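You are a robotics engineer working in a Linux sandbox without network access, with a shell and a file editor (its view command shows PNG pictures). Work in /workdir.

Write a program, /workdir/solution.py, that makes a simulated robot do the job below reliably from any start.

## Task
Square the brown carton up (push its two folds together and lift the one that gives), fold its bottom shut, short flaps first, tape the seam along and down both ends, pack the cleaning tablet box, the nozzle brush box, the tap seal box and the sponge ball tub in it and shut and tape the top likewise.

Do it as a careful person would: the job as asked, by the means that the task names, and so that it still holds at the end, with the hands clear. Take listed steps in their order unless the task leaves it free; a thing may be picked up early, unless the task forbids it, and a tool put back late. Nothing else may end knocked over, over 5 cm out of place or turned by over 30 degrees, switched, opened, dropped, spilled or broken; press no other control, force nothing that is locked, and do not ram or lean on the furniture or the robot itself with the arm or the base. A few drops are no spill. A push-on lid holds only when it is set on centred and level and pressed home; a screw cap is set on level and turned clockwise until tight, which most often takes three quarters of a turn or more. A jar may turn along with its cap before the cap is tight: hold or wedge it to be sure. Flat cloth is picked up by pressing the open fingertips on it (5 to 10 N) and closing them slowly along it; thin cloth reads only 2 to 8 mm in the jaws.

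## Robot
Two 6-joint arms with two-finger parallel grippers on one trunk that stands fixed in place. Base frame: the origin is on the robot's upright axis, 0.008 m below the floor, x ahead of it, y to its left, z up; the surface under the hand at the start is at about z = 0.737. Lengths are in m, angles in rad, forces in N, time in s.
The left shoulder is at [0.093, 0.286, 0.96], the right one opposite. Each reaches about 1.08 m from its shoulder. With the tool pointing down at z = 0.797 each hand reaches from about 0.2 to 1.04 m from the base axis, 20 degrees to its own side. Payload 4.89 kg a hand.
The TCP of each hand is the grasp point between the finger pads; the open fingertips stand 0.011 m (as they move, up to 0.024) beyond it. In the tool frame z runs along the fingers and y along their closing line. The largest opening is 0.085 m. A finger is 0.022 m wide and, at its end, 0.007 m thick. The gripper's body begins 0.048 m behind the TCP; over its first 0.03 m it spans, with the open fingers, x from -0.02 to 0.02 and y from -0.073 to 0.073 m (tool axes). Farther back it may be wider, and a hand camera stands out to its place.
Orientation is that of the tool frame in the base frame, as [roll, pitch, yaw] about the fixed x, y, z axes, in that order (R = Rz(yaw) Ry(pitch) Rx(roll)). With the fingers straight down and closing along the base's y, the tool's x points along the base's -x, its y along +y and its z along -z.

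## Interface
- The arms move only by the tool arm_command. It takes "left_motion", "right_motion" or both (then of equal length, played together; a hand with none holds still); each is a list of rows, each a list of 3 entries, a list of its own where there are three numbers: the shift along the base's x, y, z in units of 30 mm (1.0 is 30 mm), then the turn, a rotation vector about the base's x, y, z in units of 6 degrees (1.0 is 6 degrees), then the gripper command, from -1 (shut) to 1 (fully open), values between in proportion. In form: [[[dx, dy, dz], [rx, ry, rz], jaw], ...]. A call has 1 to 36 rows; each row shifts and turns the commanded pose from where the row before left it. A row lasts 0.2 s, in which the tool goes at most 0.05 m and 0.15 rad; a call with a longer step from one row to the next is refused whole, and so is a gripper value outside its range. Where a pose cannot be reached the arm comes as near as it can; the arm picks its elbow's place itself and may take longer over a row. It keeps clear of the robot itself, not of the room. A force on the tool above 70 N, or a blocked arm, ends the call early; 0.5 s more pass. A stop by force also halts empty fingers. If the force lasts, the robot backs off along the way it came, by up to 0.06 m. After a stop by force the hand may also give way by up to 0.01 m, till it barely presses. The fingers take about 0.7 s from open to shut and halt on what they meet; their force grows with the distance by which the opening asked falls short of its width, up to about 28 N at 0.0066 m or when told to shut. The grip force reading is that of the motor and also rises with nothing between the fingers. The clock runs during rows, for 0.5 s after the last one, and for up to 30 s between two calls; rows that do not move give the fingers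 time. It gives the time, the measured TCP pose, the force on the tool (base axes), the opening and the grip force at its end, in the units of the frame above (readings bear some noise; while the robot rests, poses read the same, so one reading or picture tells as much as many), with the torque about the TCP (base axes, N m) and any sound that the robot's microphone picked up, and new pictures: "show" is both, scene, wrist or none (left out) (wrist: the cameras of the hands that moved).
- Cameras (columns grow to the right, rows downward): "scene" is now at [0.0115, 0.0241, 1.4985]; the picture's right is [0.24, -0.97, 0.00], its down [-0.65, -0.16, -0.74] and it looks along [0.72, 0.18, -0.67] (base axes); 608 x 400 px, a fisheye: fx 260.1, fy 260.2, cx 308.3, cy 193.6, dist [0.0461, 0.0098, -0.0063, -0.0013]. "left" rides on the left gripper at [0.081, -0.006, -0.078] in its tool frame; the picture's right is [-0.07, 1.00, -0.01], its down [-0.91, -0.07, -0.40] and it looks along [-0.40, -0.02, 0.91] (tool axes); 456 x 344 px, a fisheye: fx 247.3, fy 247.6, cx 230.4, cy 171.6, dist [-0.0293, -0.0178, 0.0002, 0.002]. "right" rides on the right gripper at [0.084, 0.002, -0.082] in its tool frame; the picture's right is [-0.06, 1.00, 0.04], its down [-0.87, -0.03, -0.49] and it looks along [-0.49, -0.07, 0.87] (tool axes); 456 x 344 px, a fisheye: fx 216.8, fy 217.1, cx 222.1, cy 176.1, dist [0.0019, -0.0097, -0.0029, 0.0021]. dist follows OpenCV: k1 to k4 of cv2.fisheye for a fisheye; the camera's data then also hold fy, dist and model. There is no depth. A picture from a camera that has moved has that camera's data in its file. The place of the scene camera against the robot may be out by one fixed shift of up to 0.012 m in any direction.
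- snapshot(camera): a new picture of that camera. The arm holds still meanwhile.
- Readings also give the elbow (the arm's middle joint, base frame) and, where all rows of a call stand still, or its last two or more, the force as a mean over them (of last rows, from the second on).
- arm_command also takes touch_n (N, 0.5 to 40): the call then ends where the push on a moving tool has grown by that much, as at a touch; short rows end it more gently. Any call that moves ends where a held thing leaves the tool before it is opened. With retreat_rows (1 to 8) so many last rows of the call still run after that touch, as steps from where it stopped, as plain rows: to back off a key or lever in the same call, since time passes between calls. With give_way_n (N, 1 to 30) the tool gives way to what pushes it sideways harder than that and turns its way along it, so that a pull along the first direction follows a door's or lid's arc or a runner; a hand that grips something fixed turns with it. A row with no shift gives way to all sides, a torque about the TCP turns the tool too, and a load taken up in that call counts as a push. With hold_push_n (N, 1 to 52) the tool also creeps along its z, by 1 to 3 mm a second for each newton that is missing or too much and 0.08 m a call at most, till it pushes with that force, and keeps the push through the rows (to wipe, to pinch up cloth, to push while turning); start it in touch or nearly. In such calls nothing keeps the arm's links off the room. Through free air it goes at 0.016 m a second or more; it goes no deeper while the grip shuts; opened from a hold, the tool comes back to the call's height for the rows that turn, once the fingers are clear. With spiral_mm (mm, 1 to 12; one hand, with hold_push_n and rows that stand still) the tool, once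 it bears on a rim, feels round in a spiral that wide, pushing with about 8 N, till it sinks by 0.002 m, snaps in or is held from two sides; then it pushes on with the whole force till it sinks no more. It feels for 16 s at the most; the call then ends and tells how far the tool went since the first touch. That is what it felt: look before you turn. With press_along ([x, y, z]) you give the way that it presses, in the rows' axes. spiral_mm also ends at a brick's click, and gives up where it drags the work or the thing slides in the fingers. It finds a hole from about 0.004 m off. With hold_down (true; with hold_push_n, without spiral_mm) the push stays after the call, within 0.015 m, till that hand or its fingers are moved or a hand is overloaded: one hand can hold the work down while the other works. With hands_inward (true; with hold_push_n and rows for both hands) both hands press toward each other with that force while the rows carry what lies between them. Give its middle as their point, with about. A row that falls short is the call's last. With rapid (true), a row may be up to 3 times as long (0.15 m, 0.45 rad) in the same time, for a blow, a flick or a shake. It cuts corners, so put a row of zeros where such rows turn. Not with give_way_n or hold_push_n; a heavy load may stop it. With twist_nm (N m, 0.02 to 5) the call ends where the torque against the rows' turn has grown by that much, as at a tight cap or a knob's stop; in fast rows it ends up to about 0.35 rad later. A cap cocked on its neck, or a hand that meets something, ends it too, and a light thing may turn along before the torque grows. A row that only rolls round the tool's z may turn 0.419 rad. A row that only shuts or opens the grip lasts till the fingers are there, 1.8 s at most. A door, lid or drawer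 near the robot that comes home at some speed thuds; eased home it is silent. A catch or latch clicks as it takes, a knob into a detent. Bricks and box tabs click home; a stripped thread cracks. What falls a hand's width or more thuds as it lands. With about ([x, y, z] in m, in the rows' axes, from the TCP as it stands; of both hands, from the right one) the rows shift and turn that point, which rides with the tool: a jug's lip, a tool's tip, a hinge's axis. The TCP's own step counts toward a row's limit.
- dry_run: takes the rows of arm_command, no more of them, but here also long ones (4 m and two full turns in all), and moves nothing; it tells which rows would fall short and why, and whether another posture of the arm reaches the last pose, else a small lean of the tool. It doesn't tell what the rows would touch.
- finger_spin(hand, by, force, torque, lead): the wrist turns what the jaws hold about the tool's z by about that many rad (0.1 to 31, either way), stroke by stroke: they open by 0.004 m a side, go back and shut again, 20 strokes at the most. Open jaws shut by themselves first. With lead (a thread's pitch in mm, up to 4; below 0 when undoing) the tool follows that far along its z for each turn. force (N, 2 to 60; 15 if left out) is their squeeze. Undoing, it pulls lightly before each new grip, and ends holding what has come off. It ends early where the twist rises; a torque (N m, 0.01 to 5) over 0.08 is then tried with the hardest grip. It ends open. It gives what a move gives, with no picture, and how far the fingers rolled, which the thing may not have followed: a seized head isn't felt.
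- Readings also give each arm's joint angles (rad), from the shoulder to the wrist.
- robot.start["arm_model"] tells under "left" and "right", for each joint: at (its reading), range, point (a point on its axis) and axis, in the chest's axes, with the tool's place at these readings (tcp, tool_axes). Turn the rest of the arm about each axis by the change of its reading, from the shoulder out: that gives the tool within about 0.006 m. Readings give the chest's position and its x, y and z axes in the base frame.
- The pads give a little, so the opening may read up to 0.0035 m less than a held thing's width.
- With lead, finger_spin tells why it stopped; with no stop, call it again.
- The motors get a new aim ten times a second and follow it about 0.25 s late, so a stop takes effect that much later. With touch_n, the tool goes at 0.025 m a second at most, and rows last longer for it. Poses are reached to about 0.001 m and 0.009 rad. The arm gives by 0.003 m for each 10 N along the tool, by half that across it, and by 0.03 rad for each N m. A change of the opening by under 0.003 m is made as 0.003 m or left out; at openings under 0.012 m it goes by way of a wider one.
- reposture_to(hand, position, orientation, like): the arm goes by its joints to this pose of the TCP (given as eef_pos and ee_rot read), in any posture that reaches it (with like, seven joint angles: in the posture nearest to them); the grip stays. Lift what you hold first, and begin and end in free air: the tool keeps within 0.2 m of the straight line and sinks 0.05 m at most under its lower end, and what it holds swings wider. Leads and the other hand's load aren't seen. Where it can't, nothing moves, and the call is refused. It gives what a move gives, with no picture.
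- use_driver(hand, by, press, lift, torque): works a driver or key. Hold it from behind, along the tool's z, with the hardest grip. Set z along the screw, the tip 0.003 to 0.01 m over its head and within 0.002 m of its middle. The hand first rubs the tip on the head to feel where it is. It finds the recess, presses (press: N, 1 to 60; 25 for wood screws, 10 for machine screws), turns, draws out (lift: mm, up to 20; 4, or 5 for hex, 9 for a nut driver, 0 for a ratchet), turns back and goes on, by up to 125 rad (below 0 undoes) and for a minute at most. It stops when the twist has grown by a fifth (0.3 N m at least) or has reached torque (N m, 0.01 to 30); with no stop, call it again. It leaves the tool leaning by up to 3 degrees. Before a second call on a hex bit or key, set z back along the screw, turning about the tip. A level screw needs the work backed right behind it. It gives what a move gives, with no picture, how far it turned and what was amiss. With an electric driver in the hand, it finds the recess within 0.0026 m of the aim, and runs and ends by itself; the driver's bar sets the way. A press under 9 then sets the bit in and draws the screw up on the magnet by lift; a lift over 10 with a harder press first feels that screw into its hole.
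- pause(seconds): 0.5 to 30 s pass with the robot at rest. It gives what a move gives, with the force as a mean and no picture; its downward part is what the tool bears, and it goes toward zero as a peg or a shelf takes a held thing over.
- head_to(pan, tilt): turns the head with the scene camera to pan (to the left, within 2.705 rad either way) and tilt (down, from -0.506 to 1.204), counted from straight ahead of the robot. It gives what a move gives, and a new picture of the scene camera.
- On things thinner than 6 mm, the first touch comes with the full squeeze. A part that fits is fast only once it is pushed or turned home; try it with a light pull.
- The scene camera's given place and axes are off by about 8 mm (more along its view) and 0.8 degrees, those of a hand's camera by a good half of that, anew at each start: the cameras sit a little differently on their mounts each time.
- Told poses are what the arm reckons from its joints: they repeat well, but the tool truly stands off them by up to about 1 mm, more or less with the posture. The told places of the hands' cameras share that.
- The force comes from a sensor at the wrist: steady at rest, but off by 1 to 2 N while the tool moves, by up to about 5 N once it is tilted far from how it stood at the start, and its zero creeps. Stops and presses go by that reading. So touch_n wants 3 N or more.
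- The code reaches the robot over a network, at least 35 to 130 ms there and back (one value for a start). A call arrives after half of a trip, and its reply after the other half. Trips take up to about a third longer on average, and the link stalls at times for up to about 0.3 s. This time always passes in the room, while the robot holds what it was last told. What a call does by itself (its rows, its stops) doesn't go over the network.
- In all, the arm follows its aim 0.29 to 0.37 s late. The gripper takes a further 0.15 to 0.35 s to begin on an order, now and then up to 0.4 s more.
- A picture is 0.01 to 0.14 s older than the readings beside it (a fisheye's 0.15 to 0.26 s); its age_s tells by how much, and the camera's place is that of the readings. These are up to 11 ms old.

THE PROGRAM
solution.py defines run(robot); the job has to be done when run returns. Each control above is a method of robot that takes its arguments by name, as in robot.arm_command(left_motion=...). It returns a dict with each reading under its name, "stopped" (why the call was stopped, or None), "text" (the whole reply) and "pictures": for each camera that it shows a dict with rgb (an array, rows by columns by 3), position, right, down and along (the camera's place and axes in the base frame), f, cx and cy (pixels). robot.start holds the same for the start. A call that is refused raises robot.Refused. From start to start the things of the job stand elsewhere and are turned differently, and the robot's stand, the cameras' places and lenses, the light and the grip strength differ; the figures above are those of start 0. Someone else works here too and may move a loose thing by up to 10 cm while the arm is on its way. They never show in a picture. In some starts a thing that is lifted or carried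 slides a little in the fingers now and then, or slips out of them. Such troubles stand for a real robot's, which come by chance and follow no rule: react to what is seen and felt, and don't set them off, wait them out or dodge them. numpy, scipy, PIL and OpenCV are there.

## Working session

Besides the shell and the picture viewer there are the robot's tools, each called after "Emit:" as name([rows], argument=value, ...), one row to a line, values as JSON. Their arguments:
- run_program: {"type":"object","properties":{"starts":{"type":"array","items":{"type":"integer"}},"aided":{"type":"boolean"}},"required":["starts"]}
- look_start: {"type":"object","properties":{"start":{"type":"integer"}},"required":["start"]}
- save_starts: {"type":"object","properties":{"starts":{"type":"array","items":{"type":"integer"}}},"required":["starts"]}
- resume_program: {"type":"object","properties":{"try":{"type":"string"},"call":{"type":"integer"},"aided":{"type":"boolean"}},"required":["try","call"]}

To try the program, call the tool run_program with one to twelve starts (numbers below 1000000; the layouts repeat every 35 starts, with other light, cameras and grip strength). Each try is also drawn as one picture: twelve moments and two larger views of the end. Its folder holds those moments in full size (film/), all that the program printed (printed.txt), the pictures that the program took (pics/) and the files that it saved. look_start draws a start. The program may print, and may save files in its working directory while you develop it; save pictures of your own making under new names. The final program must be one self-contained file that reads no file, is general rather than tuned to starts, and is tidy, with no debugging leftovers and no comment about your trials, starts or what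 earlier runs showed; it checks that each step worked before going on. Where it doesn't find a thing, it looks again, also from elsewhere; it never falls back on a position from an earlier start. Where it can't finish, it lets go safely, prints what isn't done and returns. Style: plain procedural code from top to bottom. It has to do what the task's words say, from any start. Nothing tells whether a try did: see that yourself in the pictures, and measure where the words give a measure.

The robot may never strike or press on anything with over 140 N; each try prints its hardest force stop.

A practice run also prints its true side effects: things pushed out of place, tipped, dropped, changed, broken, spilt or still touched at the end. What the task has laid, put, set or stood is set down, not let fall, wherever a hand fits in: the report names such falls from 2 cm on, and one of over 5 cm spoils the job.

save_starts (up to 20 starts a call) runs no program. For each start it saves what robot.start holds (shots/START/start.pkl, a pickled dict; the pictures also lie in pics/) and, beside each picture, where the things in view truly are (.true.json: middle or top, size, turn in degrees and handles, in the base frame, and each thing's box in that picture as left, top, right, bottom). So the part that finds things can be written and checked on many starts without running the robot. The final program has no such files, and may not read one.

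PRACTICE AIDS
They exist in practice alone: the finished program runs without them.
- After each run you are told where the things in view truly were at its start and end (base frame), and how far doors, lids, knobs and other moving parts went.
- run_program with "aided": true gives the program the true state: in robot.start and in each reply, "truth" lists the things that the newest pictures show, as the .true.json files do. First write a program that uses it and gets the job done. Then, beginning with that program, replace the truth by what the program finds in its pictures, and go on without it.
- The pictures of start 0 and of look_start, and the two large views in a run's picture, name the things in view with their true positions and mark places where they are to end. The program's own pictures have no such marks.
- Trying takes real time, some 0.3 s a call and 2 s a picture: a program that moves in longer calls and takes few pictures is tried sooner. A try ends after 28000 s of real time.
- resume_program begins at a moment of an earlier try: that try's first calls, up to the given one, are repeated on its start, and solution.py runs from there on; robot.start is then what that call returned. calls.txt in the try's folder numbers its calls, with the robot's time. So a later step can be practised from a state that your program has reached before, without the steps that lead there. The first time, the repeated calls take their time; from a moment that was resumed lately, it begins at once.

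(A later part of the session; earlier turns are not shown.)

View /workdir/dev/v3.png

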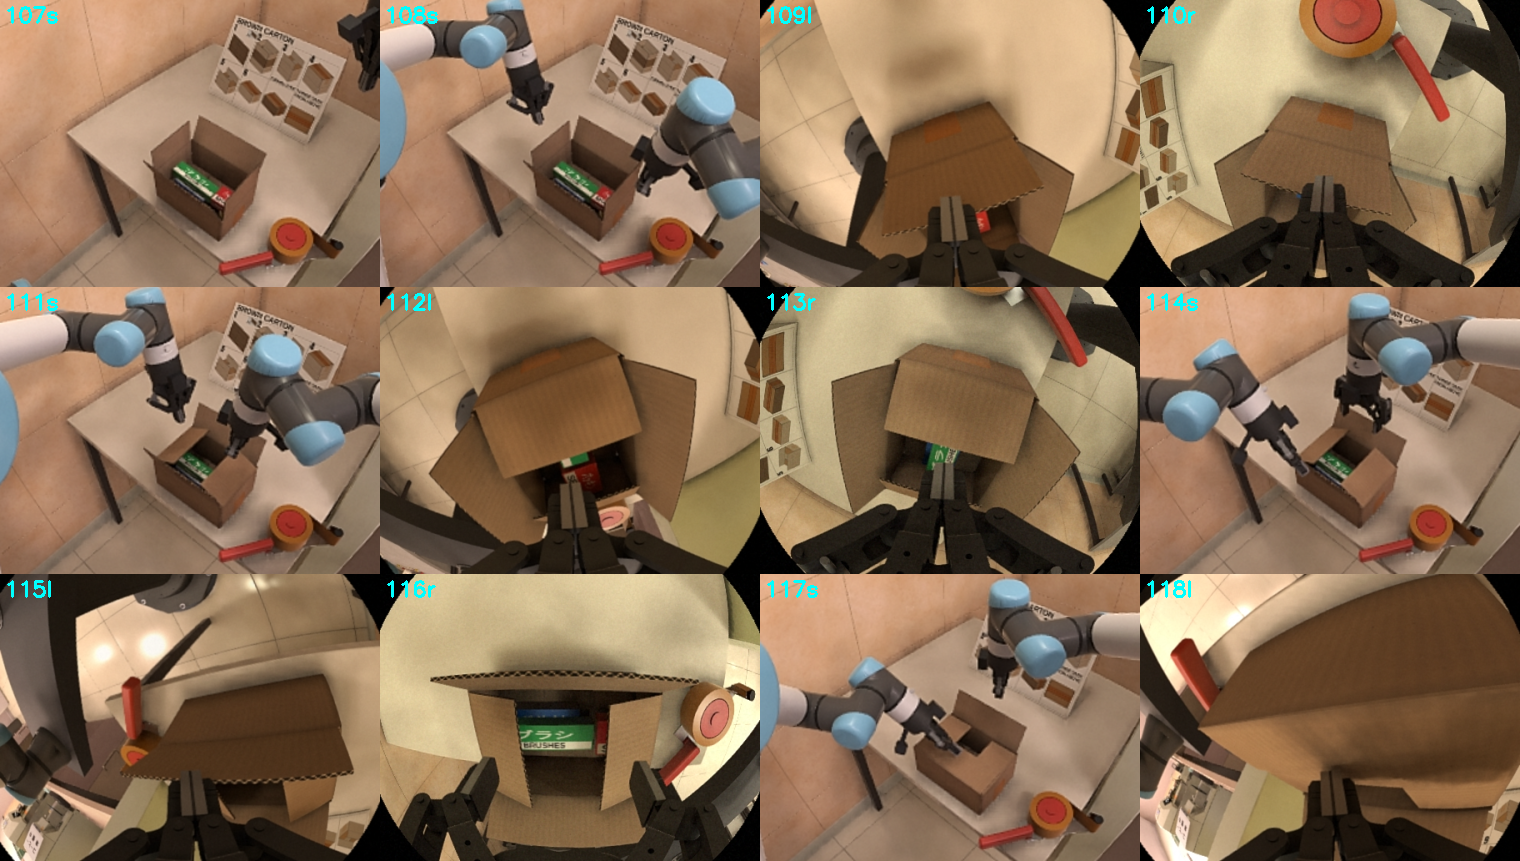

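View /workdir/dev/v2.png

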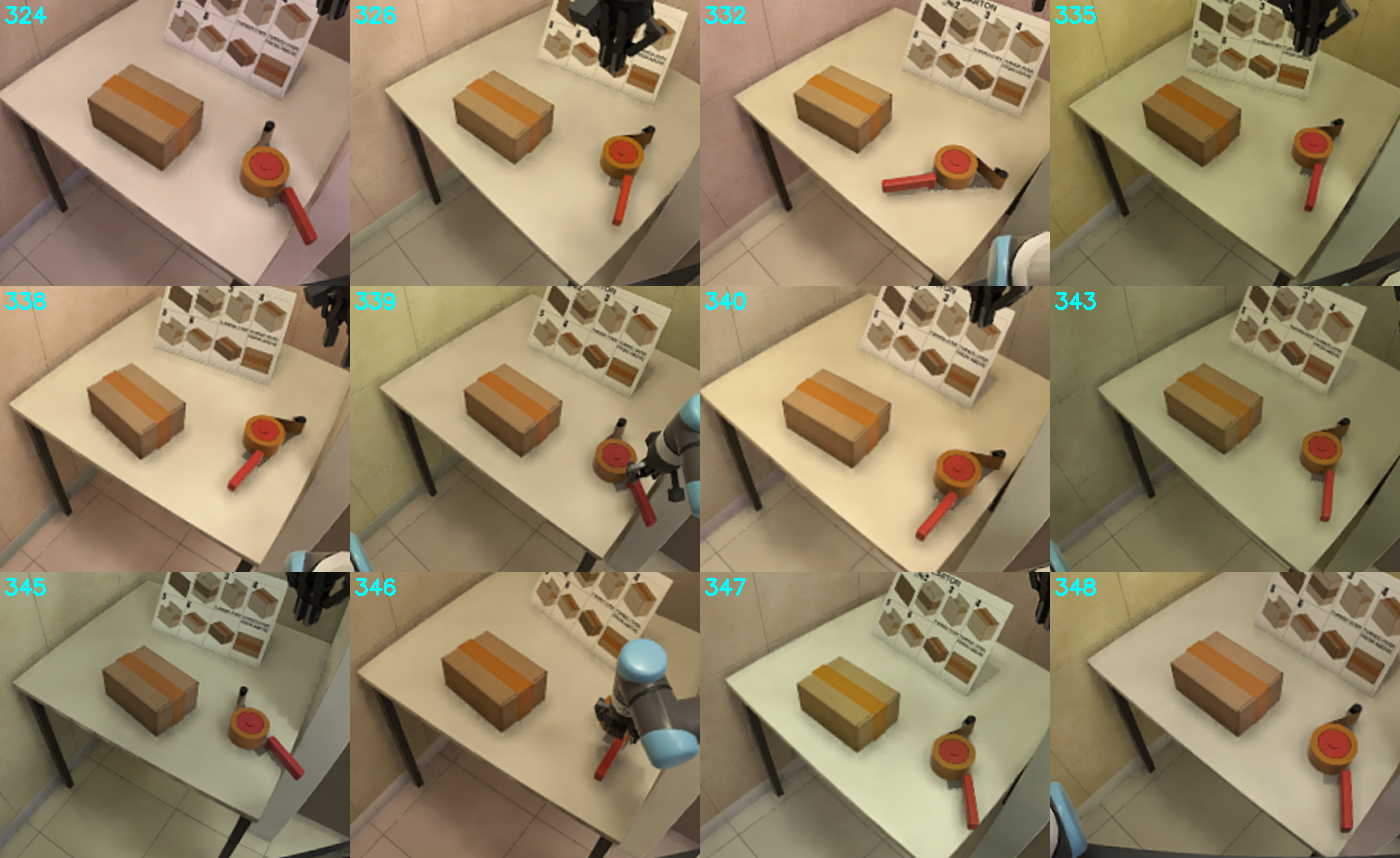

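View /workdir/dev/v.png

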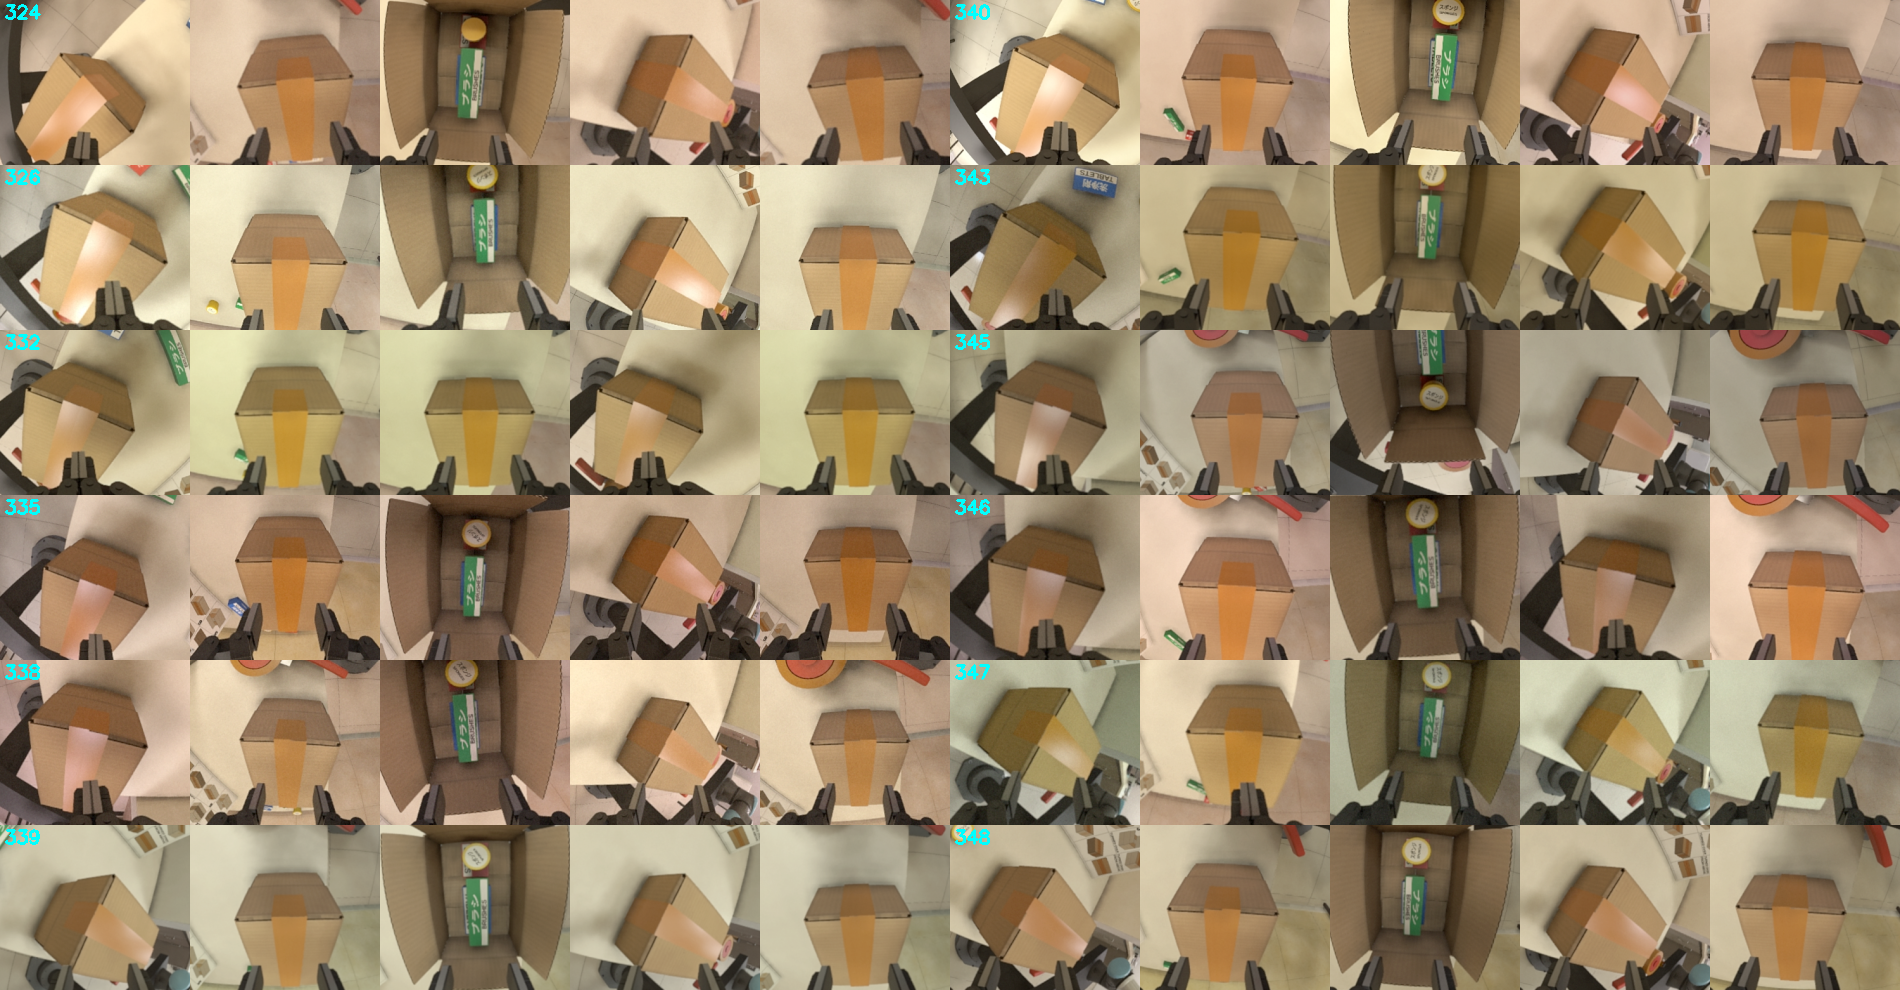

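```bash
cd /workdir && export OMP_NUM_THREADS=1 && python3 - <<'E'
import sys, glob, cv2, numpy as np, os
rows = []
for d in ('runs/110_start336', 'runs/111_start332'):
    F = sorted(glob.glob(d + '/pics/*.png')); num = [int(os.path.basename(f).split('_')[0]) for f in F]
    solo = ['scene' not in F[i] and num[i] - num[i - 1] > 1 for i in range(len(F))] + [False]
    S = [F[i] for i in range(20, len(F)) if solo[i] and not solo[i - 1] and not solo[i + 1]][1:5]
    ims = [np.uint8(255 * (cv2.imread(f) / 255) ** .75) for f in S]; cv2.putText(ims[0], d[-3:], (4, 22), 0, .8, (255, 255, 0), 2); rows.append(np.hstack(ims))
cv2.imwrite('dev/v.png', np.vstack(rows))
E
```

```text
(no output)
```

View /workdir/dev/v.png

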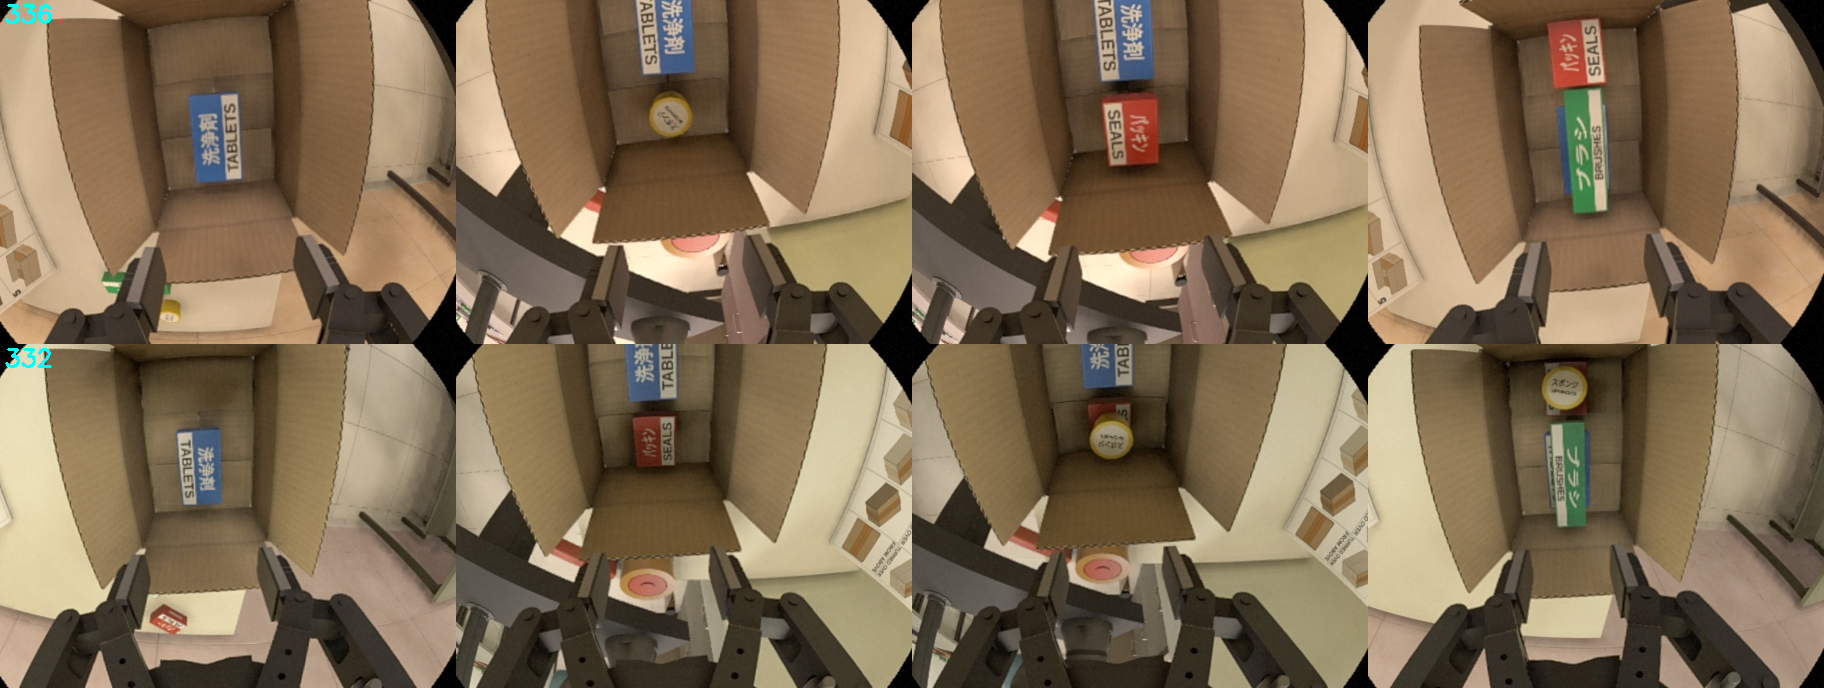

